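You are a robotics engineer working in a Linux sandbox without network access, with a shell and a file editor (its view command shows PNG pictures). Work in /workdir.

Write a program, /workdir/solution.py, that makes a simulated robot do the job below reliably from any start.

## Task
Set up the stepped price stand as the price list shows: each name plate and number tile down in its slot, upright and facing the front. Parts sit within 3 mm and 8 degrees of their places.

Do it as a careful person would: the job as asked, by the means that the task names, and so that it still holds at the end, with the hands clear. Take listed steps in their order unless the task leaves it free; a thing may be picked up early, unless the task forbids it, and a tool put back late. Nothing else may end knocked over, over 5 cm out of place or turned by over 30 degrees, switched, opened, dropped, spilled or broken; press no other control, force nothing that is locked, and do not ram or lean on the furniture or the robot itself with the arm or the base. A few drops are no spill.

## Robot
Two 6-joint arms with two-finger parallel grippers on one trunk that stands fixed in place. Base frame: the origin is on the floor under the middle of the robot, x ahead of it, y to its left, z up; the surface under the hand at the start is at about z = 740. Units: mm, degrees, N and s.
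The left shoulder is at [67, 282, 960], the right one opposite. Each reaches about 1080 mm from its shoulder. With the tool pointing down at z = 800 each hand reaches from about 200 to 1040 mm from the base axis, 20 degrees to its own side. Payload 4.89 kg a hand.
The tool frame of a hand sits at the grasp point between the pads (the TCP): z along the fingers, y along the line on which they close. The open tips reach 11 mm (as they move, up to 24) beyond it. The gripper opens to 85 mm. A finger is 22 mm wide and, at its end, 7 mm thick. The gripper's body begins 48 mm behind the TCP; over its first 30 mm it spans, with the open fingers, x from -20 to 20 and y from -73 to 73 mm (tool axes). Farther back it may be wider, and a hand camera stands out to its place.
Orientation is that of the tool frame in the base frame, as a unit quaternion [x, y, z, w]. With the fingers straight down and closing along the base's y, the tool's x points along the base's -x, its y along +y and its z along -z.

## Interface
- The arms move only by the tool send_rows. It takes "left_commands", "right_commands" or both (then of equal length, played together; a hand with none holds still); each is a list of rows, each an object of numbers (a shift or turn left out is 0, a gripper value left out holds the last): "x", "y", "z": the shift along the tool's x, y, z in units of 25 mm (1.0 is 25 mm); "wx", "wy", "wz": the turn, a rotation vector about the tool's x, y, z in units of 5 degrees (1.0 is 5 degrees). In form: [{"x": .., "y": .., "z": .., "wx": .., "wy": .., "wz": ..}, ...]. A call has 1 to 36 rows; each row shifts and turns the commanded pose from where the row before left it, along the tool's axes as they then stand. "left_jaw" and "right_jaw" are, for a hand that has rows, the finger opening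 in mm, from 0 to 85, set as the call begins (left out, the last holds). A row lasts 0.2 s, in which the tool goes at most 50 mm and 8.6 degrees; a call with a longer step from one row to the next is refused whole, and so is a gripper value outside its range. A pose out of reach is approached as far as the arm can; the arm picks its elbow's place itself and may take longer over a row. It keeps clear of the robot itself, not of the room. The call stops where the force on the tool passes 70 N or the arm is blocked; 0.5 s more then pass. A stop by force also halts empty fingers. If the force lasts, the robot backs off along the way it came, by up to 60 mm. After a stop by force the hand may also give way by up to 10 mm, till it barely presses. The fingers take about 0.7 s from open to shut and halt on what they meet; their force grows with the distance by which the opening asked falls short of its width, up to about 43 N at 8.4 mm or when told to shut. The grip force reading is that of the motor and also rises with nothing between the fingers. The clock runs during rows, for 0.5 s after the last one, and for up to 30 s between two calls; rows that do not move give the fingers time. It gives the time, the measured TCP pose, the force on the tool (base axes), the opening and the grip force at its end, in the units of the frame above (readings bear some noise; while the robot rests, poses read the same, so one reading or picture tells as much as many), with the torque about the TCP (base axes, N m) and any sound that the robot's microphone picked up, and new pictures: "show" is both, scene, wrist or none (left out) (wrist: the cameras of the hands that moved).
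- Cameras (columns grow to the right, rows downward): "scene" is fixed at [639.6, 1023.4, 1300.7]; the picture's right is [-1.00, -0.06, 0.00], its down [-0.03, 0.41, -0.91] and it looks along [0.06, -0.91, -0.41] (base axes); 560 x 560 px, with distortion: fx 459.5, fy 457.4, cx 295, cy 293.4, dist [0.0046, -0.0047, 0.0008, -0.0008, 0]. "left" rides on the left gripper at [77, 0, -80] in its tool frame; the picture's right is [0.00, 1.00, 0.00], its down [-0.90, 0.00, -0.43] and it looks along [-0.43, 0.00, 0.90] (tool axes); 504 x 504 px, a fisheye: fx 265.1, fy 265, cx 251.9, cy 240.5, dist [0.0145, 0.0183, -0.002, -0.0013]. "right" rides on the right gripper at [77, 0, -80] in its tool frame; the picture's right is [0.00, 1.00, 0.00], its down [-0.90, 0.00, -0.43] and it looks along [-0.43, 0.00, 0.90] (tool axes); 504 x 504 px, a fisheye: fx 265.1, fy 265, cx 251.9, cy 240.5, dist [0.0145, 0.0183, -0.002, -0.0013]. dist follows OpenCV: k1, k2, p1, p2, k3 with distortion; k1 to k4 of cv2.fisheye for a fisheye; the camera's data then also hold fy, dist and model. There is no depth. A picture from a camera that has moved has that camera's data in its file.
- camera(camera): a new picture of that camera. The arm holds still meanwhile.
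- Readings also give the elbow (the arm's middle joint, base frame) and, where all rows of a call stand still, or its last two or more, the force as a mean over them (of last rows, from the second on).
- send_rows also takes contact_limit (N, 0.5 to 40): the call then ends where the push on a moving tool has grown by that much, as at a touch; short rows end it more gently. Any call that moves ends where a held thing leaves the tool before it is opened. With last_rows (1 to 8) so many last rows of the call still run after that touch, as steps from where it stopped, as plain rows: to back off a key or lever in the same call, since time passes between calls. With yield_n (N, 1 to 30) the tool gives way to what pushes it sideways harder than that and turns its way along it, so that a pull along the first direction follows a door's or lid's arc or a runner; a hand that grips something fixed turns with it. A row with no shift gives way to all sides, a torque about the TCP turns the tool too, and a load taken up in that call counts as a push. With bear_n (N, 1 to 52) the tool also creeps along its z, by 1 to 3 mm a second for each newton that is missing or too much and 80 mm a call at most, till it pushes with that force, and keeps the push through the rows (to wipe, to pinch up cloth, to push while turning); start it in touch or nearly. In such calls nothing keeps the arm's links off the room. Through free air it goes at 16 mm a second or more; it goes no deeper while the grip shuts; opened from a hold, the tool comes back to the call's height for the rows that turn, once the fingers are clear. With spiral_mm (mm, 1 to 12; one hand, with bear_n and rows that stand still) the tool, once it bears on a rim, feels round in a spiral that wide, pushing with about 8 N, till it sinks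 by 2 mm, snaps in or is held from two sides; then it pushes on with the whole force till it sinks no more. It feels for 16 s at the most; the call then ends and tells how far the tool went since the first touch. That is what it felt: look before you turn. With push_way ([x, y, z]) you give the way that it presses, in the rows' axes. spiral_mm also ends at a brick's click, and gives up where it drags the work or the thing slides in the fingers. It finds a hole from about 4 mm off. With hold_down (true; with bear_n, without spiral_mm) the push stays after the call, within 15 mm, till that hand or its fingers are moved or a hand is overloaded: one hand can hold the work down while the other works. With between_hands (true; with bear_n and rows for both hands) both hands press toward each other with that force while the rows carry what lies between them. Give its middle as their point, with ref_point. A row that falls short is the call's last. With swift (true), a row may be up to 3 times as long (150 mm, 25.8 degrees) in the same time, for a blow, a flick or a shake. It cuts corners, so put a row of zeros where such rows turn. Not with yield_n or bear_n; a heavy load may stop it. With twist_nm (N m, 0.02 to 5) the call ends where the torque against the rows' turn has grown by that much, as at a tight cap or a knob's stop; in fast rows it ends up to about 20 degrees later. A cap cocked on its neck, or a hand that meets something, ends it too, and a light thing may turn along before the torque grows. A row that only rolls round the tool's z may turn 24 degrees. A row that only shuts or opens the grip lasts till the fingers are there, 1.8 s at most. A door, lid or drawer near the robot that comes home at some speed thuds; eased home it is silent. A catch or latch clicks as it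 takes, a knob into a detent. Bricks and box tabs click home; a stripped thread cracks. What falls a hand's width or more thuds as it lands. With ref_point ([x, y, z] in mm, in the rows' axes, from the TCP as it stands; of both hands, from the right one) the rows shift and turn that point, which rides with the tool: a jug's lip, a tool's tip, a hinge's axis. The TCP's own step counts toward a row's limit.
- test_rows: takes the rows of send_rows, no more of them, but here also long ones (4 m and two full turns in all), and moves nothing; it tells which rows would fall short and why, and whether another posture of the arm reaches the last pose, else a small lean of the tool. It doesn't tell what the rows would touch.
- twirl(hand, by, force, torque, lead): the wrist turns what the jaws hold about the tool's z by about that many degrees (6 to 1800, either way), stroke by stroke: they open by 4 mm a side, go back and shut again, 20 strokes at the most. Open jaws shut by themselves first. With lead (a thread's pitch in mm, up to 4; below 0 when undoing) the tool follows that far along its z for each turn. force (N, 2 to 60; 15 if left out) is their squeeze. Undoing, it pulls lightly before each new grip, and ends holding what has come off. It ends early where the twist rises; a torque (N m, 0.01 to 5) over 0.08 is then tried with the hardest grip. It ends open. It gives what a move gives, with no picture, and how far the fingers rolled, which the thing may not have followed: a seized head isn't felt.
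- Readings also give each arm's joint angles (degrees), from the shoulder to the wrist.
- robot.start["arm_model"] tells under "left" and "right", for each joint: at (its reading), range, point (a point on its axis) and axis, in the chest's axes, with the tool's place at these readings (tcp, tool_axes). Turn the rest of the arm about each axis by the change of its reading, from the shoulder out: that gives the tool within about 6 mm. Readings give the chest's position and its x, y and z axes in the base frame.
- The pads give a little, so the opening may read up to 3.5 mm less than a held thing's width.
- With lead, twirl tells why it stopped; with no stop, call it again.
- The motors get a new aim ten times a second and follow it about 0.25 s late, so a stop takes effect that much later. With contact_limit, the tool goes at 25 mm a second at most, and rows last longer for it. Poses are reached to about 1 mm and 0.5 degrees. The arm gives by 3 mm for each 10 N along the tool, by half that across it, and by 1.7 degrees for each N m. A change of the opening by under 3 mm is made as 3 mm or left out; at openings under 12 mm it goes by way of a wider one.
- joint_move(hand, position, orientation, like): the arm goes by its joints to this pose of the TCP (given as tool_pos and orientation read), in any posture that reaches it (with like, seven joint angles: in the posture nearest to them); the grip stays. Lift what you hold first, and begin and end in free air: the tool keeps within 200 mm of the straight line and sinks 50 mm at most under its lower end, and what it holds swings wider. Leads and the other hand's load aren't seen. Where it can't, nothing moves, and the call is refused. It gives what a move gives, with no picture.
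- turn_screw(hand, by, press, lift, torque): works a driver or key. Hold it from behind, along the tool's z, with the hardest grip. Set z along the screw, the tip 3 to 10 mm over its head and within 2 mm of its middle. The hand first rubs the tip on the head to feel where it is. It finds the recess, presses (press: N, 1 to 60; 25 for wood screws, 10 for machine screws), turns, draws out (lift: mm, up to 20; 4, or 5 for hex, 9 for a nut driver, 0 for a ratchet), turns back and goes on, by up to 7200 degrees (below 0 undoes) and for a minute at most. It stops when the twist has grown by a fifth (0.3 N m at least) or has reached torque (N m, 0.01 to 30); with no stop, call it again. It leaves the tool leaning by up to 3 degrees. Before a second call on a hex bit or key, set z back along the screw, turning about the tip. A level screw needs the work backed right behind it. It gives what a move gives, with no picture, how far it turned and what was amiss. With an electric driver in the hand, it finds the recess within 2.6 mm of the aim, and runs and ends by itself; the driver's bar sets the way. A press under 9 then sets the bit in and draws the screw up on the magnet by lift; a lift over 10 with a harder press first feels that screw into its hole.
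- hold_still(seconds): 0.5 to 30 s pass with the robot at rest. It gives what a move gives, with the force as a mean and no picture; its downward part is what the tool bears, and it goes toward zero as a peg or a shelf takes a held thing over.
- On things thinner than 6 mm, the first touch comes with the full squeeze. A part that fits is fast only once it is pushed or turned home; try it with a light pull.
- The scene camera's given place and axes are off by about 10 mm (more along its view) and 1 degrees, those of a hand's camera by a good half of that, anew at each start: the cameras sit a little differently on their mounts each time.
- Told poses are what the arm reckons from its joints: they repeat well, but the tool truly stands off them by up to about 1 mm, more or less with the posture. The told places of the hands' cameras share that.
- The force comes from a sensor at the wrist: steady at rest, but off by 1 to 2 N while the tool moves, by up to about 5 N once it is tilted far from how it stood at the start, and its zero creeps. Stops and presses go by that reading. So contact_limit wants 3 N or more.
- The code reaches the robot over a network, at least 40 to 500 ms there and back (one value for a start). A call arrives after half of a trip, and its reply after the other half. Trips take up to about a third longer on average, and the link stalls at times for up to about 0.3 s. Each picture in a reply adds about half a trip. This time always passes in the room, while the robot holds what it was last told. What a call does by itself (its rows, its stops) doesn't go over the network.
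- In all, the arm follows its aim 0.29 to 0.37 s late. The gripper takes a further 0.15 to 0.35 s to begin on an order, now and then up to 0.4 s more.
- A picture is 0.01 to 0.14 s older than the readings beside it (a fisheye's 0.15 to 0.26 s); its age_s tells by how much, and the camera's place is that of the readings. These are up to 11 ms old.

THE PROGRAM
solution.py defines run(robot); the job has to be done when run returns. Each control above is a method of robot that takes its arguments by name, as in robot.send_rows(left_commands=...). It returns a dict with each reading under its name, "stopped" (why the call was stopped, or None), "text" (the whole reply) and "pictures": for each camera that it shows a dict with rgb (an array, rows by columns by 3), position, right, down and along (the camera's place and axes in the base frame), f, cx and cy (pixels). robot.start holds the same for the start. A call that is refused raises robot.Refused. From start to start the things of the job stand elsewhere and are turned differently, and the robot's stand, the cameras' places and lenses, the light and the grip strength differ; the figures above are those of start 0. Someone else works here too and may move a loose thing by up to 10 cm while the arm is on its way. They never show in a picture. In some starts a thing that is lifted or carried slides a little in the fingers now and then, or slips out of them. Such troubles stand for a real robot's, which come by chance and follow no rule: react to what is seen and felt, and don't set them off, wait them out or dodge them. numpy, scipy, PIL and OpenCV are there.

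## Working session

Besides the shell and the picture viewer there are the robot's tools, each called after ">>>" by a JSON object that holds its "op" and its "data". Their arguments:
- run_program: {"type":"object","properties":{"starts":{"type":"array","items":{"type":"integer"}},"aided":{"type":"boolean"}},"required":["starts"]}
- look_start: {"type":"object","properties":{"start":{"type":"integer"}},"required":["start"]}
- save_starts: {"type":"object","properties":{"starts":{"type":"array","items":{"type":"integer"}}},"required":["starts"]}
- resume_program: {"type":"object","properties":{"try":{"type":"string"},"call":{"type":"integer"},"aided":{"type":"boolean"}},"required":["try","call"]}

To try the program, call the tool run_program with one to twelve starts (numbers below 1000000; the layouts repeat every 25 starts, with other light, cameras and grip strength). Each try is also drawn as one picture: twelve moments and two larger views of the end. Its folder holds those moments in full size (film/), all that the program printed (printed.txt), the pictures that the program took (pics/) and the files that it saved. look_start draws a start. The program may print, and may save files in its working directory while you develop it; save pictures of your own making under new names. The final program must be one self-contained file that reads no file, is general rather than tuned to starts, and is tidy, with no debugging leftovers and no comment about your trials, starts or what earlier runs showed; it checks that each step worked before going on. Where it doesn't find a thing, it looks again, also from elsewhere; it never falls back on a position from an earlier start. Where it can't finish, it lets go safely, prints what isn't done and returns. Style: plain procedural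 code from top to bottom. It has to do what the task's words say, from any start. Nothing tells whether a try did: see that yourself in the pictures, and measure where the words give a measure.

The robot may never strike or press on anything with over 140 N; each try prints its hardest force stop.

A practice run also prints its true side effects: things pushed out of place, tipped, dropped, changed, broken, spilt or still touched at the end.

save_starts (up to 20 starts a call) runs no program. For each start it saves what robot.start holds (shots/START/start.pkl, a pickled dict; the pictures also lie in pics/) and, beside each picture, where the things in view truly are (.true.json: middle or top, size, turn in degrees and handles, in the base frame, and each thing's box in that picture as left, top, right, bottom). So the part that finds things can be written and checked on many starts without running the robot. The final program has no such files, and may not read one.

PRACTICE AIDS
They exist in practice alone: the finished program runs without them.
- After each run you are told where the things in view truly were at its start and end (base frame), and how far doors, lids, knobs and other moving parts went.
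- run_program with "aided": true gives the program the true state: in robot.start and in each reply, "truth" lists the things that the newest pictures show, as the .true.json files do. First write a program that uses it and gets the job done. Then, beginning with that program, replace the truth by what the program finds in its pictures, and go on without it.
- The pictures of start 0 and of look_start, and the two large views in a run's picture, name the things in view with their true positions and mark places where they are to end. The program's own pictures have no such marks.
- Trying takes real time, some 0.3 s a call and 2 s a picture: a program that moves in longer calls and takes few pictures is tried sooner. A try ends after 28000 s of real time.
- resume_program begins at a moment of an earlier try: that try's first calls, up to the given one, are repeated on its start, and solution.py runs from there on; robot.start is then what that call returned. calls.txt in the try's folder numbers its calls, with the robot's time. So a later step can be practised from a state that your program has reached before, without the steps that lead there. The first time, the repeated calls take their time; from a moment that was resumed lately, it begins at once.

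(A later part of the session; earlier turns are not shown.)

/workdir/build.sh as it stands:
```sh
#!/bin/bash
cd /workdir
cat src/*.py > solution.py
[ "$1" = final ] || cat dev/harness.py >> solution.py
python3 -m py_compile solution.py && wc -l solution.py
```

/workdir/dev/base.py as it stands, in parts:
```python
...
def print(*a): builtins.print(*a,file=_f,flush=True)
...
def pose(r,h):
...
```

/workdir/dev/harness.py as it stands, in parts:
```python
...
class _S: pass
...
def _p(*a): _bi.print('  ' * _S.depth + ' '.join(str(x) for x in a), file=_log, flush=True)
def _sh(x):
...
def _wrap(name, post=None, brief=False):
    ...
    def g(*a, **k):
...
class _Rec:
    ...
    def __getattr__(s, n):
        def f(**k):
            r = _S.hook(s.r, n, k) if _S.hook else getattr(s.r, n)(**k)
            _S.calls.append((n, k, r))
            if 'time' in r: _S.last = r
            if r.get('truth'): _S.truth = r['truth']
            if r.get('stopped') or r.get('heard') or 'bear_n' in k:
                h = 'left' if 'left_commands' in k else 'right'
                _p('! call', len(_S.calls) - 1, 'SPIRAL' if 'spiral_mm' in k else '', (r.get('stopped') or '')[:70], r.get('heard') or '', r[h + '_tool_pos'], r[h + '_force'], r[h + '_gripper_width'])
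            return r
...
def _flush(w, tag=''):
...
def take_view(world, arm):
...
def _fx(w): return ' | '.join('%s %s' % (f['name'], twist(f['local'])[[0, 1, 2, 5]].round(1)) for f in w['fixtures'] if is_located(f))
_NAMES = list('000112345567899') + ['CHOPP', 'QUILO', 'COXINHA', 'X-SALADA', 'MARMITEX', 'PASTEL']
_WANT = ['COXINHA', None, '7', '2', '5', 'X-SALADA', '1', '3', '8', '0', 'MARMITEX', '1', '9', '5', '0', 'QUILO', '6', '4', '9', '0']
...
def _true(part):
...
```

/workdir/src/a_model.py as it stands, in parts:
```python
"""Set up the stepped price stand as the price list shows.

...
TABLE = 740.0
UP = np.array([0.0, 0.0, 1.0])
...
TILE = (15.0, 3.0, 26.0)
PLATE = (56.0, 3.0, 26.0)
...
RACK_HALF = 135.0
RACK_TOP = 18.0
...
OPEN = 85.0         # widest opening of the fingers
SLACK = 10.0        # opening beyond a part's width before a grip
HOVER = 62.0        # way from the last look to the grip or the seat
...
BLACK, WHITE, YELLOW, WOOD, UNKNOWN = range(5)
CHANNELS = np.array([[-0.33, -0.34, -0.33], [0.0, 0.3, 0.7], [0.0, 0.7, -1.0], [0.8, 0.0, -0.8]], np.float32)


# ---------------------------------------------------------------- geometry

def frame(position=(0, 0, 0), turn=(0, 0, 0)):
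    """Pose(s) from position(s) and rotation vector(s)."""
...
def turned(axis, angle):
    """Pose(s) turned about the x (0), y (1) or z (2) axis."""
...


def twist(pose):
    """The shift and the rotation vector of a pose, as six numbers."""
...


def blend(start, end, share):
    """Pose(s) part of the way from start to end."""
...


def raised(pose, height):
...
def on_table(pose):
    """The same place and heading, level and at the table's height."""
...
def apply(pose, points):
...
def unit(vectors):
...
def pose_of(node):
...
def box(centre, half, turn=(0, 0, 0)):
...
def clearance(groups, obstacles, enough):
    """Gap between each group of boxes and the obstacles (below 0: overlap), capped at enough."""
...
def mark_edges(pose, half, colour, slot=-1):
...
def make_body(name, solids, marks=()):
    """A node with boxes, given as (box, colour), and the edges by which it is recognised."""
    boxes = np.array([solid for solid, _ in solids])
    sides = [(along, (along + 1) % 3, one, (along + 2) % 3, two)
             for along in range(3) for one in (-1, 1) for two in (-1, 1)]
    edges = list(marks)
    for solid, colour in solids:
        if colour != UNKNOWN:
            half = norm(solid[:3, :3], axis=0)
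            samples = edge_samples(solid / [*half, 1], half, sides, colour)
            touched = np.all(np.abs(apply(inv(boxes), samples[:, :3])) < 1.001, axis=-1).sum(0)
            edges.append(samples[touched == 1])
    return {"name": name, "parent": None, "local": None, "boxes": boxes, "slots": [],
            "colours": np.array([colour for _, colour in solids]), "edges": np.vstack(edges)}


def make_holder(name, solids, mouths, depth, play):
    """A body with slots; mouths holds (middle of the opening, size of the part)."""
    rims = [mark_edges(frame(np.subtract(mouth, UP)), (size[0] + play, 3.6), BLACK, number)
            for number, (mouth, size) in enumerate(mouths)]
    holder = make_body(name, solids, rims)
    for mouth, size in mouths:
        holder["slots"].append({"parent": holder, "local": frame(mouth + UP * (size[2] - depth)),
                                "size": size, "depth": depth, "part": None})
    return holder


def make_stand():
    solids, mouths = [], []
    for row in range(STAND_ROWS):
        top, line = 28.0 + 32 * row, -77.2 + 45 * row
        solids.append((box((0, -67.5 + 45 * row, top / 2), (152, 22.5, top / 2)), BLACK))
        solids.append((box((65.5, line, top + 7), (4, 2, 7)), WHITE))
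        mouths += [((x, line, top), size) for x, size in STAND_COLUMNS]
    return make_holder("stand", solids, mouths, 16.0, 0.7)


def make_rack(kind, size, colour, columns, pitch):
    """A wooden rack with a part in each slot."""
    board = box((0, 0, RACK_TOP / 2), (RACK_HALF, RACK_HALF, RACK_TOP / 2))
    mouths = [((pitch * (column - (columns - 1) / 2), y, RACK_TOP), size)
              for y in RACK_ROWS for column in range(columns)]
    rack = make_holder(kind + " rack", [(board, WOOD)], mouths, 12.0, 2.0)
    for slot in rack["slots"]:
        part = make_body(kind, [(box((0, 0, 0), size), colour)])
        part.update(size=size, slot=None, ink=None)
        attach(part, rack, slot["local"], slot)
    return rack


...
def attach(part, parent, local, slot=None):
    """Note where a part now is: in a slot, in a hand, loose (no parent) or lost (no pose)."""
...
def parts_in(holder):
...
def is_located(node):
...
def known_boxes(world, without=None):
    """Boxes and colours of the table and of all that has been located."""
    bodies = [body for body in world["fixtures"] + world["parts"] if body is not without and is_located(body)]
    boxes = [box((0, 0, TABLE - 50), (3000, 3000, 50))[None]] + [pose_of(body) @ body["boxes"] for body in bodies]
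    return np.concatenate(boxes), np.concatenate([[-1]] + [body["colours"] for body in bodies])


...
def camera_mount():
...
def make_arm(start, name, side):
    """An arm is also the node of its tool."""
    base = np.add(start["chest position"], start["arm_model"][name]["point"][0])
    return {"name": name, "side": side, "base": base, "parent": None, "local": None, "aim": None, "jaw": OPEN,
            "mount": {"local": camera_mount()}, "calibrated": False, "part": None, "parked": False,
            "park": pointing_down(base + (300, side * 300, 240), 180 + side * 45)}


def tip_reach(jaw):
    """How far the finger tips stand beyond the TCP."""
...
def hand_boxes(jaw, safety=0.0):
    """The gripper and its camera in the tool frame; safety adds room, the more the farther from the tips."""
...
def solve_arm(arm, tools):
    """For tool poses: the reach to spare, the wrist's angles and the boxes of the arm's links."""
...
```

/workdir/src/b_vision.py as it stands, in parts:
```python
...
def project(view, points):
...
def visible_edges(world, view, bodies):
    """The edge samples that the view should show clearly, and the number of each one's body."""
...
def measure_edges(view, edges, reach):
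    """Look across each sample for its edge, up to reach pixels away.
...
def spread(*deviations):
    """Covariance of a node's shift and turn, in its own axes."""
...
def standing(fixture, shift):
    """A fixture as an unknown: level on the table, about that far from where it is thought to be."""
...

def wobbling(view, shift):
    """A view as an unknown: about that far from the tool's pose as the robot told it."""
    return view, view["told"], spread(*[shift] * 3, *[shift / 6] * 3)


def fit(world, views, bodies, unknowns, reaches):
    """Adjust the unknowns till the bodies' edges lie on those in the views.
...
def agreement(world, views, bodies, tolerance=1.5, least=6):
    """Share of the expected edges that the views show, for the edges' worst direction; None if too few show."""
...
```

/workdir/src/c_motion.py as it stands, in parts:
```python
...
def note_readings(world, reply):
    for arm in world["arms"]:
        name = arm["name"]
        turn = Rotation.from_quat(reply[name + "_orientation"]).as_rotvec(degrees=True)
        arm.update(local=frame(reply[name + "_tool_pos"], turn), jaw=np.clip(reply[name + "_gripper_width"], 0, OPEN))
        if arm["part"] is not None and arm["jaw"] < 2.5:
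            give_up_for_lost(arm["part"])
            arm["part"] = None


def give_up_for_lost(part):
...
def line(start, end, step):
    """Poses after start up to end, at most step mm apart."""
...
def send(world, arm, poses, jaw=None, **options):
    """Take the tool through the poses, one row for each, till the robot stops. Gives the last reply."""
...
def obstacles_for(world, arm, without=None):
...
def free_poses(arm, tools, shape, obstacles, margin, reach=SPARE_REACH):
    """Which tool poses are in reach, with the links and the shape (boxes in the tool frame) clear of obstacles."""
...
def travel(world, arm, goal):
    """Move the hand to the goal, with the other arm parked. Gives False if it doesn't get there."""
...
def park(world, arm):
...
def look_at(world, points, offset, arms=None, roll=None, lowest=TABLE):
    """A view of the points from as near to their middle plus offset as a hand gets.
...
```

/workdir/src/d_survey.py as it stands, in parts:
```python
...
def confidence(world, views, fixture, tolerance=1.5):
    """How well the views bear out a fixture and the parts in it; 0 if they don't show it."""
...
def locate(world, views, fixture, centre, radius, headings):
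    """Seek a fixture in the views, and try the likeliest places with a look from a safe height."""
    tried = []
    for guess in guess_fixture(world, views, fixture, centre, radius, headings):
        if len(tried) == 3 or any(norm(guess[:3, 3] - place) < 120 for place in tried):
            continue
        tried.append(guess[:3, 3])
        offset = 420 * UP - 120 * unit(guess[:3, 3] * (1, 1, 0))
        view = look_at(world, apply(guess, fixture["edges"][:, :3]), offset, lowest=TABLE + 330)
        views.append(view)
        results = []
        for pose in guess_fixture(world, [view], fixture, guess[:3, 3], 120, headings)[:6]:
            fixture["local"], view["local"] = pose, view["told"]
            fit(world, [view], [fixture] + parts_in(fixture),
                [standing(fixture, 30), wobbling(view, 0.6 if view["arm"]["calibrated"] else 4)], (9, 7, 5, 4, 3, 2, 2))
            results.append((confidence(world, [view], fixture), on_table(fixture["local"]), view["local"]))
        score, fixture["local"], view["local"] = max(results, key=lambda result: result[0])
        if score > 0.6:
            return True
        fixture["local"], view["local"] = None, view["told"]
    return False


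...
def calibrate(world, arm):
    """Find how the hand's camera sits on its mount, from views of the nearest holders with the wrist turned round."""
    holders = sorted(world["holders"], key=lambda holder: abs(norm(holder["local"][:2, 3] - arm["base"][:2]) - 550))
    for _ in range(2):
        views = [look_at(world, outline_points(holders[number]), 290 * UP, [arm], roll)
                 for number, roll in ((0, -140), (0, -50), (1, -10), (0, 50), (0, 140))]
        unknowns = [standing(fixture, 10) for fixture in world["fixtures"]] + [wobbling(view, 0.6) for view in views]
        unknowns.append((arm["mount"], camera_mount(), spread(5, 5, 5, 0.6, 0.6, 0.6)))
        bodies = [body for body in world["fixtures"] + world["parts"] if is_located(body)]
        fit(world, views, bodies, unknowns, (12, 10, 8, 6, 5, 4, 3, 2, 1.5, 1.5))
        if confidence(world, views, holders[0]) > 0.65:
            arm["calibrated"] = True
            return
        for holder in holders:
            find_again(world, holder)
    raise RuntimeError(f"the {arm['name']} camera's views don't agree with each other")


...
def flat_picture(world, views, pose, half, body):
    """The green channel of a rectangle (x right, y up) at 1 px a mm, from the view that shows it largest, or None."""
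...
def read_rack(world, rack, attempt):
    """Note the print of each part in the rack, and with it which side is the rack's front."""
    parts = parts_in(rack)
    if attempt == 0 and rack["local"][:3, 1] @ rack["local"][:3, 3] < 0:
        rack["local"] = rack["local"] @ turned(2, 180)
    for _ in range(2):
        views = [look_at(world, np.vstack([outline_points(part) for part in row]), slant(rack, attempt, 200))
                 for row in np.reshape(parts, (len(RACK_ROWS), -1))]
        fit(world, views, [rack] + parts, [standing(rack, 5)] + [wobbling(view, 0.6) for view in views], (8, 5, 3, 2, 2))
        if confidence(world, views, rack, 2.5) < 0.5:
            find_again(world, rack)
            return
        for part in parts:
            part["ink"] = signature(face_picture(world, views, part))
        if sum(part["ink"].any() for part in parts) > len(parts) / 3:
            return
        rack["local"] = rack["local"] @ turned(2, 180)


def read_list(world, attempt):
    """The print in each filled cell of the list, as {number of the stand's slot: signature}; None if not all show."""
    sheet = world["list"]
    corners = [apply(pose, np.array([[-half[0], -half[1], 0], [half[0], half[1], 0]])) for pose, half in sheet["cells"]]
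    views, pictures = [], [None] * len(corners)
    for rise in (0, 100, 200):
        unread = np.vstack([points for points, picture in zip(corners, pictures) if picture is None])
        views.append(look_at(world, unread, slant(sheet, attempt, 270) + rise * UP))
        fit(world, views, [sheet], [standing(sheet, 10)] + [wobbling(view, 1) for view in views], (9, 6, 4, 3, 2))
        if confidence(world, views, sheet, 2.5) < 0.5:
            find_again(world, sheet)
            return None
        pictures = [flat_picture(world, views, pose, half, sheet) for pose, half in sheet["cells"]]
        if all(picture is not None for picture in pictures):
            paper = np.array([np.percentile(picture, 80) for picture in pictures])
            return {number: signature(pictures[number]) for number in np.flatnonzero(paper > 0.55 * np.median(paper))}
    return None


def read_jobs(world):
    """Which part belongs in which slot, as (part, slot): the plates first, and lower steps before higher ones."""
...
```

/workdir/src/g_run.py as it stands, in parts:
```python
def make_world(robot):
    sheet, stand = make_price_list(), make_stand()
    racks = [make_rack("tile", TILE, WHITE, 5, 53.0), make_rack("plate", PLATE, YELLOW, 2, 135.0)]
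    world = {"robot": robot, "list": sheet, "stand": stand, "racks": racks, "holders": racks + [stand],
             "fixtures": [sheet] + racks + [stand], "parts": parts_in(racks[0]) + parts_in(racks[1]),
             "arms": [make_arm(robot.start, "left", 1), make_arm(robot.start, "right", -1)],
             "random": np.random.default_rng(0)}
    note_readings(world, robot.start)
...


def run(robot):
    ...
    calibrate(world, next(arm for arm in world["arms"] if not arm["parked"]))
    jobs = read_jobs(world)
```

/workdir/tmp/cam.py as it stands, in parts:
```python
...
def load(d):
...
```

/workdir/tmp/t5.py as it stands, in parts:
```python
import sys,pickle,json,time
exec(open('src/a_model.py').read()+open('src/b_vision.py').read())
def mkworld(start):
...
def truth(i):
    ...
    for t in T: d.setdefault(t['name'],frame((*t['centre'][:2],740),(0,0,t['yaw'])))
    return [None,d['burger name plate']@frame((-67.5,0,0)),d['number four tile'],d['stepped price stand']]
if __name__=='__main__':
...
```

View /workdir/tmp/a.png

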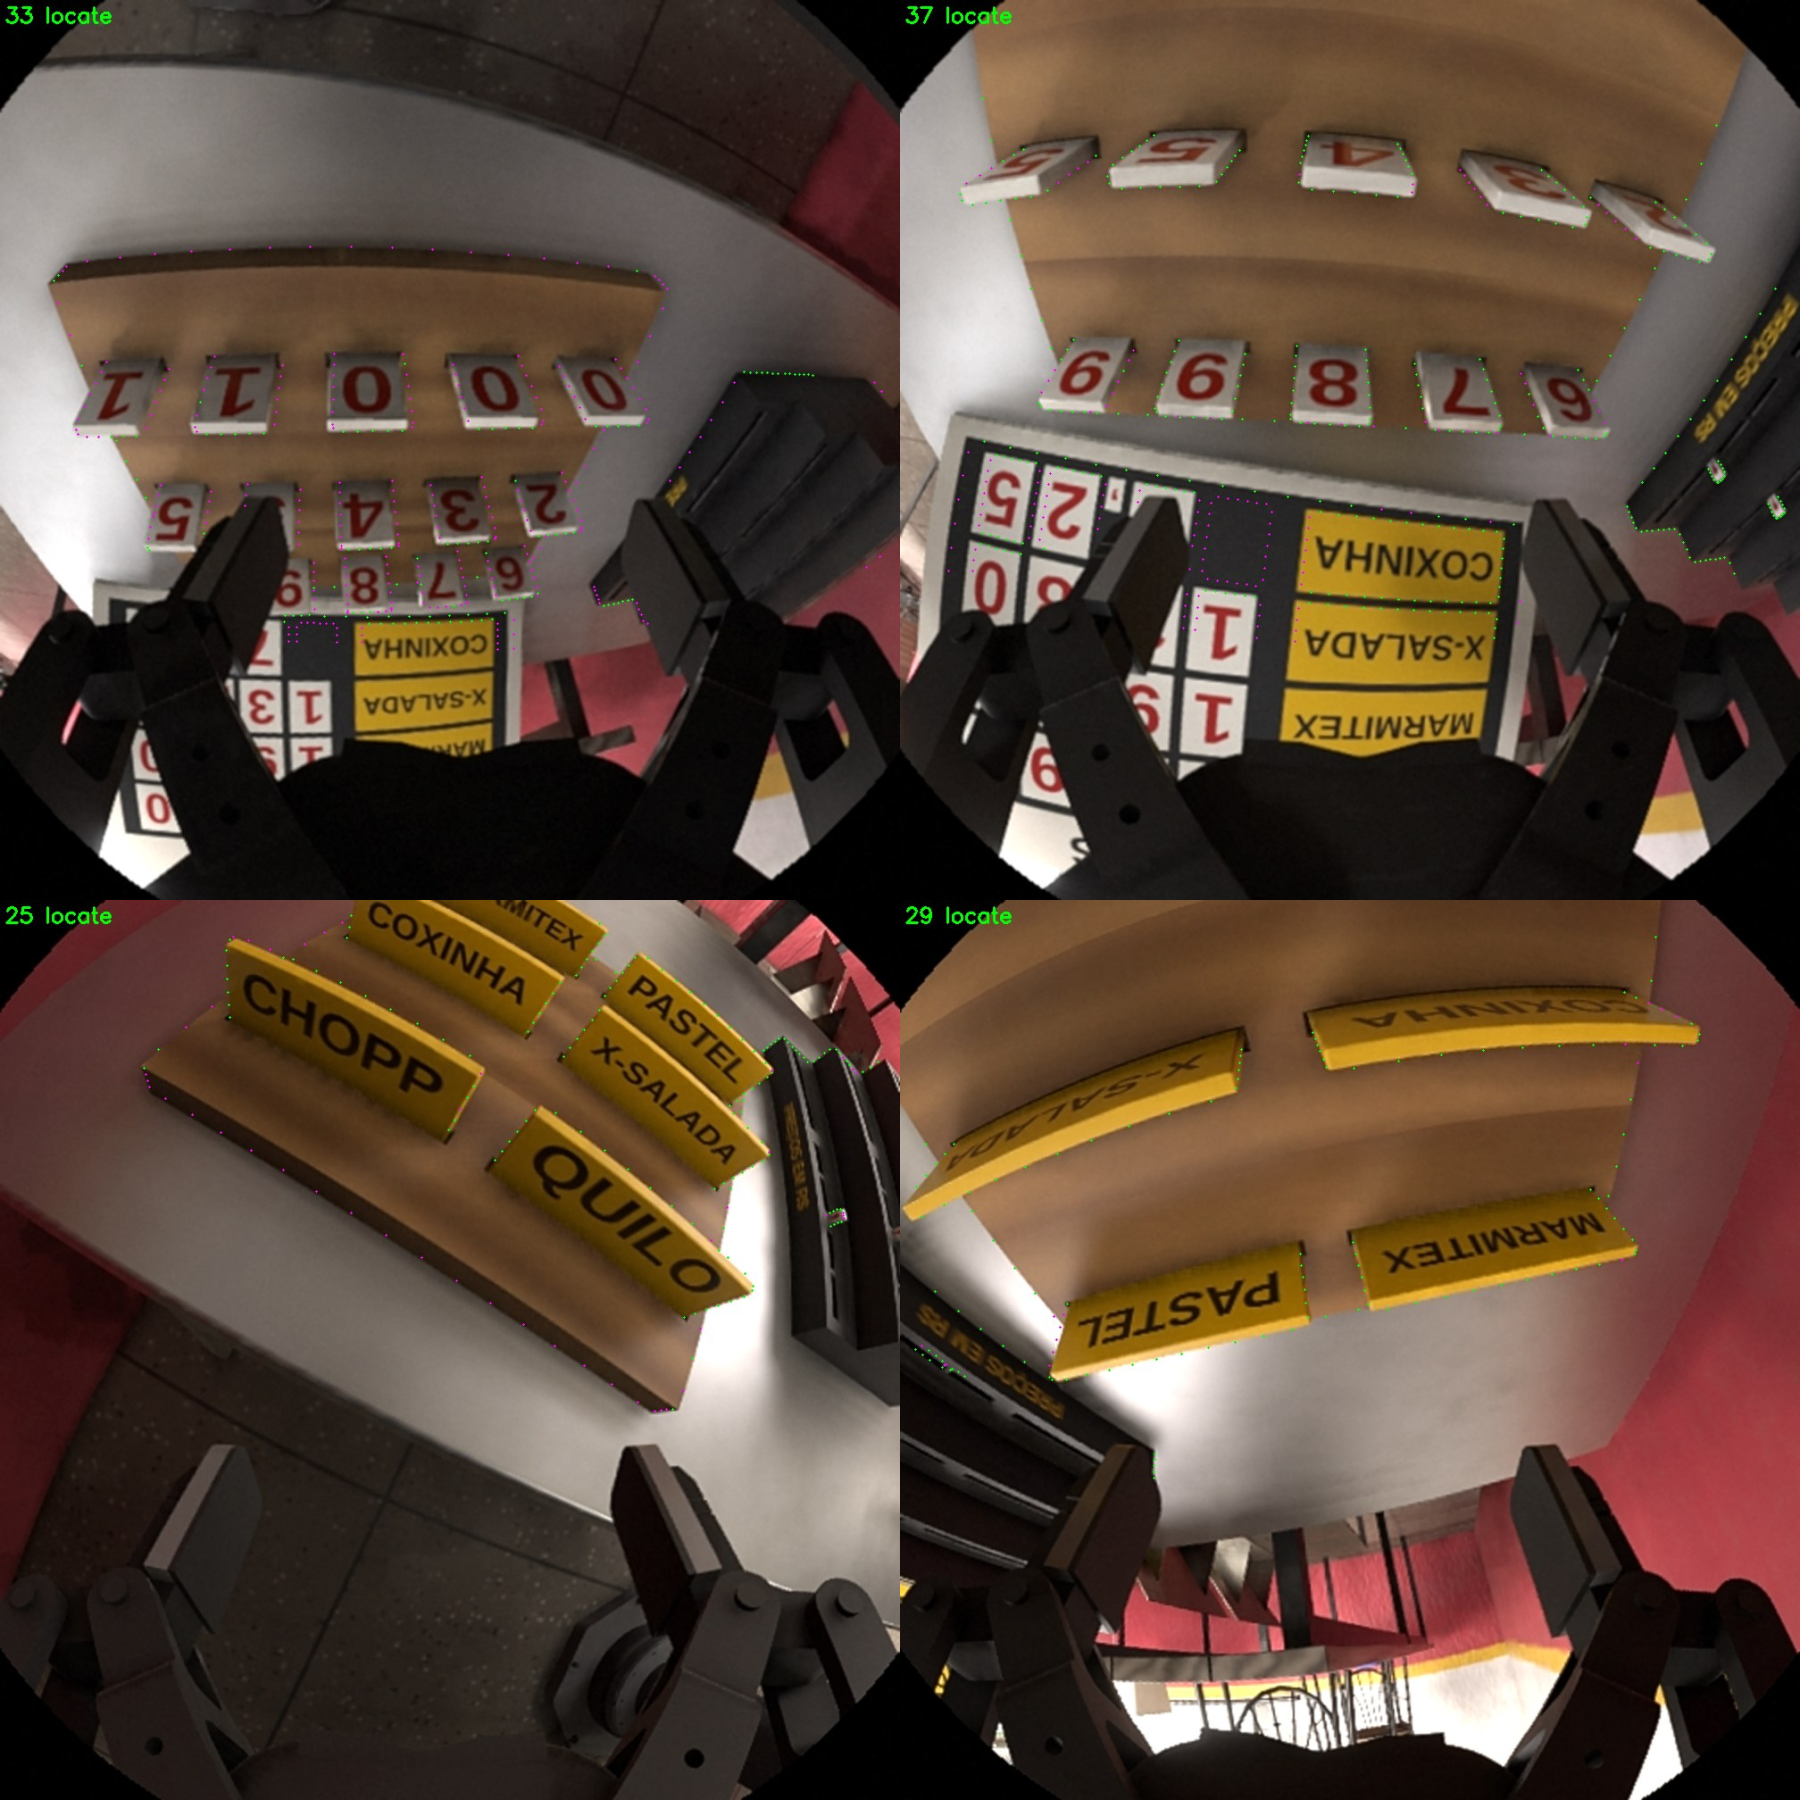

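```bash
cd /workdir; cat > tmp/ed.py <<'E'
def ed(f,*pairs):
    f='/workdir/'+f;s=open(f).read()
    for a,b in zip(pairs[::2],pairs[1::2]):
        assert a in s,('missing',f,a[:80])
        s=s.replace(a,b)
    open(f,'w').write(s)
E
python3 - <<'E'
exec(open('tmp/ed.py').read())
ed('src/a_model.py',"[0.8, 0.0, -0.8]]","[0.3, 0.7, -1.0]]",
"        if colour != UNKNOWN:\n","        if colour not in (WOOD, UNKNOWN):\n",
"def make_holder(name, solids, mouths, depth, play):","def make_holder(name, solids, marks, mouths, depth, play):",
"make_body(name, solids, rims)","make_body(name, solids, marks + rims)",
'make_holder("stand", solids, mouths','make_holder("stand", solids, [], mouths',
'''    rack = make_holder(kind + " rack", [(board, WOOD)], mouths''','''    top = mark_edges(frame(RACK_TOP * UP), (RACK_HALF, RACK_HALF), WOOD)
    rack = make_holder(kind + " rack", [(board, WOOD)], [top], mouths''')
ed('src/b_vision.py','''def wobbling(view, shift):
    """A view as an unknown: about that far from the tool's pose as the robot told it."""
''','''def wobbling(view):
    """A view as an unknown: near to the tool's pose as the robot told it."""
    shift = 0.6 if view["arm"]["calibrated"] else 5.0
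''')
ed('src/d_survey.py','''[standing(fixture, 30), wobbling(view, 0.6 if view["arm"]["calibrated"] else 4)], (9, 7, 5, 4, 3, 2, 2))''','''[standing(fixture, 30), wobbling(view)], ROUGH_TO_FINE)''',
'''parts_in(fixture),
                [standing(fixture, 30)''','parts_in(fixture), [standing(fixture, 30)',
"wobbling(view, 0.6)","wobbling(view)","wobbling(view, 1)","wobbling(view)",
"(12, 10, 8, 6, 5, 4, 3, 2, 1.5, 1.5)","(16, 12) + ROUGH_TO_FINE","(8, 5, 3, 2, 2)","ROUGH_TO_FINE","(9, 6, 4, 3, 2)","ROUGH_TO_FINE",
"420 * UP - 120 * unit(guess[:3, 3] * (1, 1, 0))","420 * UP - guess[:3, 3] * (0.2, 0.2, 0)",
'''    for _ in range(2):
        views = [look_at(world, outline_points''','''    for _ in range(2):
        arm["calibrated"] = True
        views = [look_at(world, outline_points''',
'''            arm["calibrated"] = True
            return
''','''            return
        arm["calibrated"], arm["mount"]["local"] = False, camera_mount()
''',
"look_at(world, unread, slant","look_at(world, apply(sheet[\"local\"], unread), slant",
"flat_picture(world, views, pose, half, sheet)","flat_picture(world, views, sheet[\"local\"] @ pose, half, sheet)")
ed('src/a_model.py','''np.float32)


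# ---------------------------------------------------------------- geometry''','''np.float32)
ROUGH_TO_FINE = (10, 8, 6, 4, 3, 2, 1.5)   # how many pixels off an edge is sought in each round of a fit


# ---------------------------------------------------------------- geometry''')
E
cat > src/e_plan.py <<'E'
# ---------------------------------------------------------------- planning grips

def make_grasps(size):
    """Ways to hold a part: the tool's poses in the part's frame, the widths held, the pad areas used, and costs."""
    def anchors(half):
        return (-9, -2, 2, 9) if half < 5 else np.linspace(7 - half, half - 7, int(half // 8) * 2 + 1)

    pad = np.array([(x, 0, -z) for x in np.arange(-10, 11, 2) for z in np.arange(1, 37, 2)])
    found = []
    for closing in (np.eye(4), turned(2, 90), turned(0, 90)):
        half = np.abs(size @ closing[:3, :3]).round()
        width, by_faces = 2 * half[1], half[1] == size[1]
        if width + SLACK > OPEN:
            continue
        places = frame([(x, 0, z) for x in anchors(half[0]) for z in anchors(half[2])])
        turns = (turned(1, np.arange(0, 360, 15))[:, None] @ turned(2, [0, 180])).reshape(-1, 4, 4)
        corners = frame([(0, 0, 0)] if by_faces else [(-11, 0, 0), (11, 0, 0)])
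        tips = (closing @ places[:, None, None] @ turns[:, None] @ corners).reshape(-1, 4, 4)
        points = apply(tips, pad)
        touching = np.all(np.abs(points) < size, axis=-1)
        area = 4.0 * touching.sum(1)
        lever = norm((points * touching[..., None]).sum(1), axis=1) / np.maximum(touching.sum(1), 1)
        tools = tips @ frame((0, 0, -tip_reach(width)))
        good = (area > (110 if by_faces else 18)) & ~touching[:, pad[:, 2] < -34].any(1)
        good[good] = clearance(tools[good, None] @ hand_boxes(width + SLACK), [box((0, 0, 0), size)], 3) >= 3
        cost = 300 / np.sqrt(area[good]) + 0.2 * lever[good] + (0 if by_faces else 20)
        found.append((tools[good], np.full(good.sum(), width), area[good], cost))
    return dict(zip(("pose", "width", "area", "cost"), map(np.concatenate, zip(*found))))


def backed(tools, distance):
    """Tool pose(s) drawn back from a grip, as steeply as the pads' plane lets them."""
    closing = tools[..., :3, 1]
    return frame(distance * unit(UP - closing * closing[..., 2:])) @ tools


def grasp_costs(world, arm, part, place, most_lean=48):
    """What each grasp costs with the part at this pose; inf where the hand can't get in and out."""
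    grasps, obstacles = world["grasps"][part["size"]], obstacles_for(world, arm, part)
    tools = place @ grasps["pose"]
    lean = np.degrees(np.arccos(np.clip(-tools[:, 2, 2], -1, 1)))
    costs = np.where(lean < most_lean, grasps["cost"] / 2 + lean ** 2 / 100, np.inf)
    for width in np.unique(grasps["width"]):
        opened, shut = hand_boxes(width + SLACK, 1.0), hand_boxes(width, 1.0)
        for poses, shape, margin, price in ((tools, shut, 0, np.inf), (tools, opened, 0, np.inf),
                                            (raised(tools, HOVER), shut, 0, np.inf),
                                            *((backed(tools, way), opened, 0, np.inf) for way in (15, 35, HOVER)),
                                            (tools, opened, 3, 10.0)):
            left = np.flatnonzero(np.isfinite(costs) & (grasps["width"] == width))
            costs[left[~free_poses(arm, poses[left], shape, obstacles, margin)]] += price
    return costs + 0.02 * np.abs(solve_arm(arm, tools)[1][:, 3])


def grasp_of(world, part, number):
    return {key: values[number] for key, values in world["grasps"][part["size"]].items()}


def rest_in(slot):
    """A rest is a node where a part can be put down, depth mm deep in a slot."""
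    return {"parent": slot["parent"], "local": slot["local"], "slot": slot, "depth": slot["depth"]}


def spare_rests(world, part):
    """Where a part can wait for a new grip: in an empty rack slot any way round, or lying flat on top of one."""
    rests, obstacles = [], known_boxes(world, part)[0]
    for slot in [slot for rack in world["racks"] for slot in rack["slots"]]:
        if slot["part"] is None or slot["part"] is part:
            floor = slot["local"] @ frame((0, 0, -slot["size"][2]))
            for facing, quarter in itertools.product((0, 180), (0, 90, 180, 270)):
                wide, high = part["size"][::-2] if quarter % 180 else part["size"][::2]
                if wide <= slot["size"][0]:
                    rests.append(dict(rest_in(slot), local=floor @ frame(high * UP, facing * UP) @ turned(1, quarter)))
                flat = floor @ frame((slot["depth"] + part["size"][1]) * UP, quarter * UP) @ turned(0, 90 + facing)
                if clearance((raised(slot["parent"]["local"] @ flat, 9) @ part["boxes"])[None], obstacles, 8) >= 8:
                    rests.append({"parent": slot["parent"], "local": flat, "slot": None, "depth": 0.0})
    return rests


def plan_move(world, part, slot):
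    """The first move, as (arm, grasp, rest), of a short chain that brings the part into the slot; None if none does."""
    rests = [part, rest_in(slot)] + spare_rests(world, part)
    poses = np.array([pose_of(rest) for rest in rests])
    remaining = 1 + np.arccos(np.clip(poses[:, 2, 2], -1, 1)) / 1.5 + [0.5 * (not rest["slot"]) for rest in rests]
    remaining[1] = 0
    grasps = world["grasps"][part["size"]]
    firm = (grasps["width"] == 2 * part["size"][1]) & (grasps["area"] > 220)
    costs, reached = {}, {0: None}
    queue = [(1 + remaining[target], 1, 0, target) for target in range(1, len(rests))]
    heapq.heapify(queue)
    while queue and len(costs) < 150:
        _, steps, origin, target = heapq.heappop(queue)
        if target in reached:
            continue
        for number in {origin, target} - set(costs):
            costs[number] = np.array([grasp_costs(world, arm, part, poses[number])
                                      + 5 * arm["parked"] + 10 * (not arm["calibrated"]) for arm in world["arms"]])
        if np.isinf(costs[0]).all():
            return None
        total = costs[origin] + costs[target] + np.where(firm | (target != 1), 0, np.inf)
        if np.isfinite(total.min()):
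            arm, grasp = np.unravel_index(total.argmin(), total.shape)
            reached[target] = reached[origin] or (world["arms"][arm], grasp_of(world, part, grasp), rests[target])
            if target == 1:
                return reached[target]
            for onward in range(1, len(rests)):
                way = norm(poses[onward, :3, 3] - poses[target, :3, 3]) / 2000
                heapq.heappush(queue, (steps + 0.6 + remaining[onward] + way, steps + 1, target, onward))
    return None


E
cat > src/f_handle.py <<'E'
# ---------------------------------------------------------------- handling

def holders_in_place(world, view, holder):
    """Refit the holder under the hand. If it or another one has been moved, find that again and give False."""
    if holder is not None:
        before = holder["local"]
        fit(world, [view], [holder] + parts_in(holder), [standing(holder, 2)], (7, 5, 3, 2, 1.5))
        if confidence(world, [view], holder, 2.0) < 0.4:
            holder["local"] = before
            find_again(world, holder)
            return False
    for other in world["holders"]:
        share = agreement(world, [view], [other] + parts_in(other), 5.0, 80)
        if share is not None and share < 0.3:
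            find_again(world, other)
            return False
    return True


def part_in_place(world, views, part):
    """Refit a resting part, and tell whether it is there."""
    if part["slot"] is None:
        unknown = part, part["local"], spread(1, 1, 1, 1, 1, 1)
    else:
        axes = block_diag(*[(inv(part["local"]) @ part["slot"]["local"])[:3, :3]] * 2)
        unknown = part, part["local"], axes @ spread(1.0, 0.3, 0.1, 0.3, 0.1, 0.2) @ axes.T
    fit(world, views, [part], [unknown], (6, 4, 3, 2))
    share = agreement(world, views, [part], 2.0)
    return share is None or share > 0.4


def measure_in_hand(world, view, part):
    """Find how far the held part has slid and turned between the pads."""
    gripped = part["local"]
    down = unit(-pose_of(part)[2, :3] * (1, 0, 1))
    results = []
    for slide in np.arange(0, 31, 3.0):
        expected = part["local"] = gripped @ frame(slide * down)
        doubt = spread(0.5 + slide / 15, 0.3, 0.5 + slide / 15, 0.3, 0.5 + slide / 6, 0.3)
        doubt[:3, :3] += 9 * np.outer(down, down)
        fit(world, [view], [part], [(part, expected, doubt)], (5, 3, 2, 1.5))
        results.append(((agreement(world, [view], [part], 1.0) or 0.0) - slide / 300, part["local"]))
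    score, part["local"] = max(results, key=lambda result: result[0])
    if score < 0.4:
        part["local"] = gripped
    return score


def grip(world, arm, part, grasp):
    """Look at the part from just above it, go down and shut the fingers on it. Gives True if they hold it."""
    if not arm["calibrated"]:
        calibrate(world, arm)
    send(world, arm, [arm["aim"]], jaw=grasp["width"] + SLACK)
    if not travel(world, arm, backed(pose_of(part) @ grasp["pose"], HOVER)):
        return False
    view = take_view(world, arm)
    if not holders_in_place(world, view, part["parent"]):
        return False
    if part_in_place(world, [view], part):
        tool = pose_of(part) @ grasp["pose"]
        near = backed(tool, HOVER - 12)
        reply = send(world, arm, np.concatenate([line(arm["aim"], near, 5), line(near, tool, 5)]), contact_limit=10)
        if not reply["stopped"]:
            send(world, arm, [arm["aim"]], jaw=0)
            if abs(arm["jaw"] - grasp["width"]) < 3.6:
                attach(part, arm, grasp_pose_kept(arm, part, grasp))
                arm["part"] = part
                return True
        let_go(world, arm, grasp["width"])
    give_up_for_lost(part)
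    return False


def grasp_pose_kept(arm, part, grasp):
    """The part's pose in the tool: squared and centred by the pads, but along them where it stood."""
    local = inv(grasp["pose"])
    local[[0, 2], 3] = (inv(arm["local"]) @ pose_of(part))[[0, 2], 3]
    return local


def let_go(world, arm, width):
    """Open the fingers from that width and draw them back."""
    arm["part"] = None
    send(world, arm, [arm["aim"]], jaw=width + SLACK)
    send(world, arm, line(arm["aim"], backed(arm["aim"], HOVER), 16))


def height_over(part, rest):
    return pose_of(part)[2, 3] - pose_of(rest)[2, 3]


def put_down(world, arm, rest, width):
    """Carry the held part to the rest, feel it home and let go. Gives False if it is still held or got lost."""
    part = arm["part"]
    for _ in range(3):
        if arm["part"] is None or not travel(world, arm, raised(pose_of(rest) @ inv(part["local"]), HOVER)):
            continue
        view = take_view(world, arm)
        if not holders_in_place(world, view, rest["parent"]) or arm["part"] is None:
            continue
        measure_in_hand(world, view, part)
        tool = pose_of(rest) @ inv(part["local"])
        above = raised(tool, max(height_over(part, rest) - 8, rest["depth"] + 10))
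        send(world, arm, np.concatenate([line(arm["aim"], above, 4), line(above, raised(tool, -2), 4)]), contact_limit=12)
        if arm["part"] is not None and rest["depth"] and 4 < height_over(part, rest) < rest["depth"] + 8:
            send(world, arm, [arm["aim"]] * 3, bear_n=8, spiral_mm=4, push_way=(-arm["aim"][2, :3]).tolist())
        if arm["part"] is not None and height_over(part, rest) < 3 + rest["depth"] / 3:
            attach(part, rest["parent"], rest["local"], rest["slot"])
            let_go(world, arm, width)
            if not part_in_place(world, [take_view(world, arm)], part):
                give_up_for_lost(part)
            return True
    return False


def find_part(world, part):
    views = [look_at(world, part["last_seen"][None] * (1, 1, 0) + (0, 0, TABLE + 40), 260 * UP, roll=roll)
             for roll in (-90, 90)]
    for slot in [slot for holder in world["holders"] for slot in holder["slots"] if slot["part"] is None]:
        if slot["size"] == part["size"]:
            attach(part, slot["parent"], slot["local"], slot)
            if (agreement(world, views, [part], 2.5) or 0) > 0.7:
                return True
    attach(part, None, None)
    return False


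def slide_rack(world, rack, goal):
    """Take a rack by one of the parts in it and slide it to the goal. Gives True if it moved there."""
    start, choices = rack["local"], []
    way = unit(goal[:3, 3] - start[:3, 3])
    for arm, part in itertools.product(world["arms"], parts_in(rack)):
        grasps = world["grasps"][part["size"]]
        lever = np.cross(apply(pose_of(part), grasps["pose"][:, :3, 3]) - start[:3, 3], way)[:, 2]
        total = np.where(grasps["area"] > 400, 0.4 * np.abs(lever) + 20 * arm["parked"], np.inf)
        for rack["local"] in (goal, start):
            total = total + grasp_costs(world, arm, part, pose_of(part))
        choices.append((total.min(), arm, part, grasp_of(world, part, total.argmin())))
    cost, arm, part, grasp = min(choices, key=lambda choice: choice[0], default=(np.inf, None, None, None))
    if np.isinf(cost):
        return False
    slot, local = part["slot"], part["local"]
    if not grip(world, arm, part, grasp):
        return False
    send(world, arm, line(arm["aim"], on_table(goal) @ inv(on_table(rack["local"])) @ arm["aim"], 5), contact_limit=30)
    rack["local"] = on_table(arm["local"] @ inv(grasp["pose"]) @ inv(local))
    attach(part, rack, local, slot)
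    let_go(world, arm, grasp["width"])
    find_again(world, rack)
    return norm(rack["local"][:2, 3] - goal[:2, 3]) < 15


def draw_near(world, part):
    """Slide the rack of a part that is out of reach toward the robot, no farther than need be."""
    rack, start = part["parent"], part["parent"]["local"]
    others = np.concatenate([fixture["local"] @ fixture["boxes"] for fixture in world["fixtures"] if fixture is not rack])
    room = clearance((start @ rack["boxes"])[None], others, 20)[0] - 1
    choices = []
    for aside, forward in itertools.product((-20, 0, 20, 40), (20, 40, 60, 80, 100)):
        goal = rack["local"] = rack["home"] @ frame((-aside * np.sign(start[:3, 0] @ start[:3, 3]), -forward, 0))
        if clearance(line(start, goal, 10)[:, None] @ rack["boxes"], others, 20).min() >= room:
            cost = min(grasp_costs(world, arm, part, pose_of(part)).min() for arm in world["arms"])
            choices.append((cost + 0.25 * np.hypot(aside, forward), goal))
    rack["local"] = start
    cost, goal = min(choices, key=lambda choice: choice[0], default=(np.inf, None))
    return np.isfinite(cost) and slide_rack(world, rack, goal)


def put_racks_back(world):
    """Return each rack that was drawn near, as far as a hand reaches."""
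    for rack, share in itertools.product(world["racks"], (1.0, 0.9, 0.8, 0.65)):
        if rack["drawn"] and norm(rack["local"][:2, 3] - rack["home"][:2, 3]) > 15:
            slide_rack(world, rack, blend(on_table(rack["local"]), rack["home"], share))


def set_part(world, part, slot):
    """Bring a part into its slot from wherever it is. Gives True once it is there."""
    for _ in range(10):
        if not is_located(part) and not find_part(world, part):
            return False
        if part["slot"] is slot:
            return True
        move = plan_move(world, part, slot)
        if move is None:
            rack = part["parent"]
            if part["slot"] is None or rack is world["stand"]:
                return False
            if not rack["drawn"]:
                rack.update(drawn=True, home=on_table(rack["local"]))
            if not draw_near(world, part):
                return False
            continue
        arm, grasp, rest = move
        if grip(world, arm, part, grasp):
            send(world, arm, line(arm["aim"], raised(arm["aim"], 35), 10))
            put_down(world, arm, rest, grasp["width"])
            if arm["part"] is not None:
                raise RuntimeError("a part doesn't go into its slot")
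    return False


E
python3 - <<'E'
exec(open('/workdir/tmp/ed.py').read())
ed('src/g_run.py','''             "random": np''','''             "grasps": {size: make_grasps(size) for size in (TILE, PLATE)}, "random": np''',
'''    jobs = read_jobs(world)
''','''    jobs = read_jobs(world)
    for part, slot in jobs:
        if part["size"] == TILE:
            put_racks_back(world)
        set_part(world, part, slot)
    for arm in world["arms"]:
        park(world, arm)
''')
ed('src/a_model.py','''mouths, 12.0, 2.0)
''','''mouths, 12.0, 2.0)
    rack.update(drawn=False, home=None)
''')
E
cat > dev/more.py <<'E'
_wrap('set_part', lambda r, w, p, s: _flush(w) + _true(p))
_wrap('plan_move', None, True)
_wrap('grip', lambda r, w, a, p, g: _flush(w, 'grip') + 'jaw %.1f lean %.0f' % (a['jaw'], np.degrees(np.arccos(min(1, -a['local'][2, 2])))), True)
_wrap('put_down', None, True)
_wrap('part_in_place', lambda r, w, v, p: _flush(w, 'part') + '%s %s' % (_sh(agreement(w, v, [p], 2.0)), _true(p)), True)
_mih = measure_in_hand
def measure_in_hand(world, view, part):
    a = pose_of(part); r = _mih(world, view, part)
    _p('INHAND', _sh(view), _sh(r), twist(inv(a) @ pose_of(part)).round(1), _true(part)); _flush(world, 'hand')
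    _S.hands.append((view['n'], view['arm']['name'], view['arm']['mount']['local'], inv(view['arm']['local']) @ a, part['label'], [f['local'] for f in world['fixtures']], [pose_of(p) if is_located(p) else None for p in world['parts']]))
    _pk.dump(_S.hands, open('hands.pkl', 'wb'))
    return r
_S.hands = []
_wrap('find_part', lambda r, w, p: _flush(w, 'find') + _true(p))
_wrap('slide_rack', lambda r, w, *a: _fx(w))
_wrap('draw_near')
E
./build.sh
cat > tmp/off.py <<'E'
import pickle,glob,time,json,sys
exec(''.join(open(f).read() for f in sorted(glob.glob('/workdir/src/*.py'))))
np.set_printoptions(suppress=True,precision=2,linewidth=200)
def truth(i):
    T=json.load(open(f'/workdir/shots/{i%25}/pics/000_scene.true.json'))['things'];d={}
    for t in T: d.setdefault(t['name'],frame((*t['centre'][:2],740),(0,0,t['yaw'])))
    return [d['number four tile']@frame((0,200,0)),d['number four tile'],d['burger name plate']@frame((-67.5,0,0)),d['stepped price stand']]
class Fake:
    Refused=ValueError
    def __init__(q,s): q.start=s;q.r=dict(s)
    def send_rows(q,**k):
        h='left' if 'left_commands' in k else 'right'
        P=frame(q.r[h+'_tool_pos'],Rotation.from_quat(q.r[h+'_orientation']).as_rotvec(degrees=True))
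        for r in k[h+'_commands']:
            v=np.array(list(r.values()));assert norm(v[:3])<2 and norm(v[3:])*5<8.6,v
            P=P@frame(v[:3]*25,v[3:]*5)
        q.r[h+'_tool_pos']=P[:3,3];q.r[h+'_orientation']=Rotation.from_matrix(P[:3,:3]).as_quat();q.r['stopped']=None
        if h+'_jaw' in k: q.r[h+'_gripper_width']=max(k[h+'_jaw'],6)
        return q.r
_G={}
_mg=make_grasps
def make_grasps(s):
    if s not in _G: _G[s]=_mg(s)
    return _G[s]
def layout(i):
    w=make_world(Fake(pickle.load(open(f'/workdir/shots/{i%25}/start.pkl','rb'))))
    for f,t in zip(w['fixtures'],truth(i)): f['local']=t
    w['arms'][0]['calibrated']=True;park(w,w['arms'][1])
    N=list('000112345567899')+['CHOPP','QUILO','COXINHA','X-SALADA','MARMITEX','PASTEL']
    W=['COXINHA',None,'7','2','5','X-SALADA','1','3','8','0','MARMITEX','1','9','5','0','QUILO','6','4','9','0'];jobs=[]
    for p,n in zip(w['parts'],N): p['label']=n
    for s,n in zip(w['stand']['slots'],W):
        if n: k=N.index(n);N[k]='';jobs.append((w['parts'][k],s))
    return w,sorted(jobs,key=lambda j:j[0]['size']!=PLATE)
def lean(T): return np.degrees(np.arccos(min(1,-T[2,2])))
def draw(w,v,bodies,z=2,gain=1.2):
    im=cv2.resize(np.clip(v['rgb']*gain,0,255).astype('u1'),None,fx=z,fy=z,interpolation=cv2.INTER_CUBIC)
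    e,_=visible_edges(w,v,bodies)
    if len(e):
        m,_=measure_edges(v,e,2)
        for p,k in zip(project(v,e[:,:3]),m): cv2.circle(im,tuple(int(q) for q in np.rint((p+.5)*z-.5)),2 if z>2 else 1,(0,255,0) if abs(k)<1.5 else (255,0,255),-1)
    return im
def sheet(ims,n,f='/workdir/tmp/a.png'):
    ims=list(ims)
    while len(ims)%n: ims.append(ims[0]*0)
    cv2.imwrite(f,np.vstack([np.hstack(ims[r:r+n]) for r in range(0,len(ims),n)])[:,:,::-1])
E
cat > tmp/t10.py <<'E'
exec(open('tmp/off.py').read())
t=time.time();print({s:[(x,(make_grasps(s)['width']==x).sum()) for x in (6,30,52)] for s in (TILE,PLATE)},time.time()-t)
out=[]
def grip(w,a,p,g):
    a['calibrated']=True;send(w,a,[a['aim']],jaw=16)
    T=pose_of(p)@g['pose']
    if not travel(w,a,backed(T,HOVER)): out.append('NOROUTE1');return False
    send(w,a,line(a['aim'],T,20),jaw=0);attach(p,a,inv(g['pose']));a['part']=p
    out.append('%s%s%d'%(p['label'][:2],'.' if a['side']>0 else 'R',round(lean(T))));return True
def put_down(w,a,r,width):
    p=a['part'];T=pose_of(r)@inv(p['local'])
    if not travel(w,a,raised(T,HOVER)): out.append('NOROUTE2')
    send(w,a,line(a['aim'],T,20));attach(p,r['parent'],r['local'],r['slot']);let_go(w,a,width)
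def find_again(w,r): out.append(str(twist(inv(r['home'])@r['local'])[:2].round()))
for i in eval(sys.argv[1]):
    w,jobs=layout(i);out.clear();t=time.time()
    for p,s in jobs:
        if p['size']==TILE: put_racks_back(w)
        if not set_part(w,p,s): out.append('FAIL'+p['label'])
    print(i,' '.join(x for x in out if not x.endswith('.0')),round(time.time()-t),flush=True)
E
python3 tmp/t10.py "[0,4,9]"
```

```text
1414 solution.py
{(15.0, 3.0, 26.0): [(6, np.int64(816)), (30, np.int64(1590)), (52, np.int64(700))], (56.0, 3.0, 26.0): [(6, np.int64(2160)), (30, np.int64(0)), (52, np.int64(2924))]} 0.2554948329925537
0 CO.15 MA.45 16
4 0.15 8
9 CO.15 X-.15 [ 20. -40.] MA.30 QU.15 [-0. -0.] 18
```

```bash
cd /workdir; export OMP_NUM_THREADS=1; (python3 tmp/t10.py "range(1,25,2)" > tmp/o1.txt &  python3 tmp/t10.py "range(2,25,2)" > tmp/o2.txt; wait); sort -n tmp/o1.txt tmp/o2.txt
```

```text
{(15.0, 3.0, 26.0): [(6, np.int64(816)), (30, np.int64(1590)), (52, np.int64(700))], (56.0, 3.0, 26.0): [(6, np.int64(2160)), (30, np.int64(0)), (52, np.int64(2924))]} 0.2980954647064209
{(15.0, 3.0, 26.0): [(6, np.int64(816)), (30, np.int64(1590)), (52, np.int64(700))], (56.0, 3.0, 26.0): [(6, np.int64(2160)), (30, np.int64(0)), (52, np.int64(2924))]} 0.30190134048461914
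1  9
2 CO.30 [ 40. -60.] MA.30 QUR30 [-0. -0.] 9R0 5R0 0R0 6R0 4R0 9R0 0R0 26
3 CO.15 [ 20. -80.] MA.15 QUR30 [ 0. -0.] 6R0 4R0 9R0 0R0 29
4 0.15 9
5 CO.15 [  0. -40.] MA.30 QU.15 [-0. -0.] 6.15 21
6 7.15 2.15 5.30 0.15 9
7 CO.15 [ 40. -60.] MA.15 [-0. -0.] 2.15 5.30 8.15 0.30 5.15 0.30 4.15 9.15 0.30 20
8 CO.15 [ 20. -40.] MA.30 QU.15 [0. 0.] 6.15 27
9 CO.15 X-.15 [ 20. -40.] MA.30 QU.15 [-0. -0.] 20
10 CO.30 [ 20. -80.] MA.30 QU.15 [0. 0.] 8.15 9.15 9R0 0R0 25
11 CO.30 [ -0. -60.] MA.30 QU.15 CH.15 [0. 0.] 6.15 24
12 CO.30 [ 40. -60.] MA.30 [0. 0.] 20
13 CO.30 [ 20. -40.] MA.30 QU.15 CH.15 [0. 0.] 19
14 CO.15 [  0. -20.] MA.30 MA.15 [-0.  0.] 0.15 0.15 9.15 0.30 19
15 CO.30 [ 20. -80.] MA.30 QUR30 [0. 0.] 9R0 5R0 0R0 6R0 4R0 9R0 0R0 23
16 CO.15 [ -0. -60.] MA.30 QU.30 [-0.  0.] 6.30 4.30 9.15 0.15 19
17 0.30 0.15 9
18  10
19 0.15 9
20 CO.30 [  0. -60.] MA.30 [ 0. -0.] 19
21 0.30 0.15 8
22 CO.15 [ -0. -40.] MA.30 [-0.  0.] 25
23 0R0 NOROUTE2 0.15 9
24 7.15 2.15 5.30 0.30 0.15 8
```

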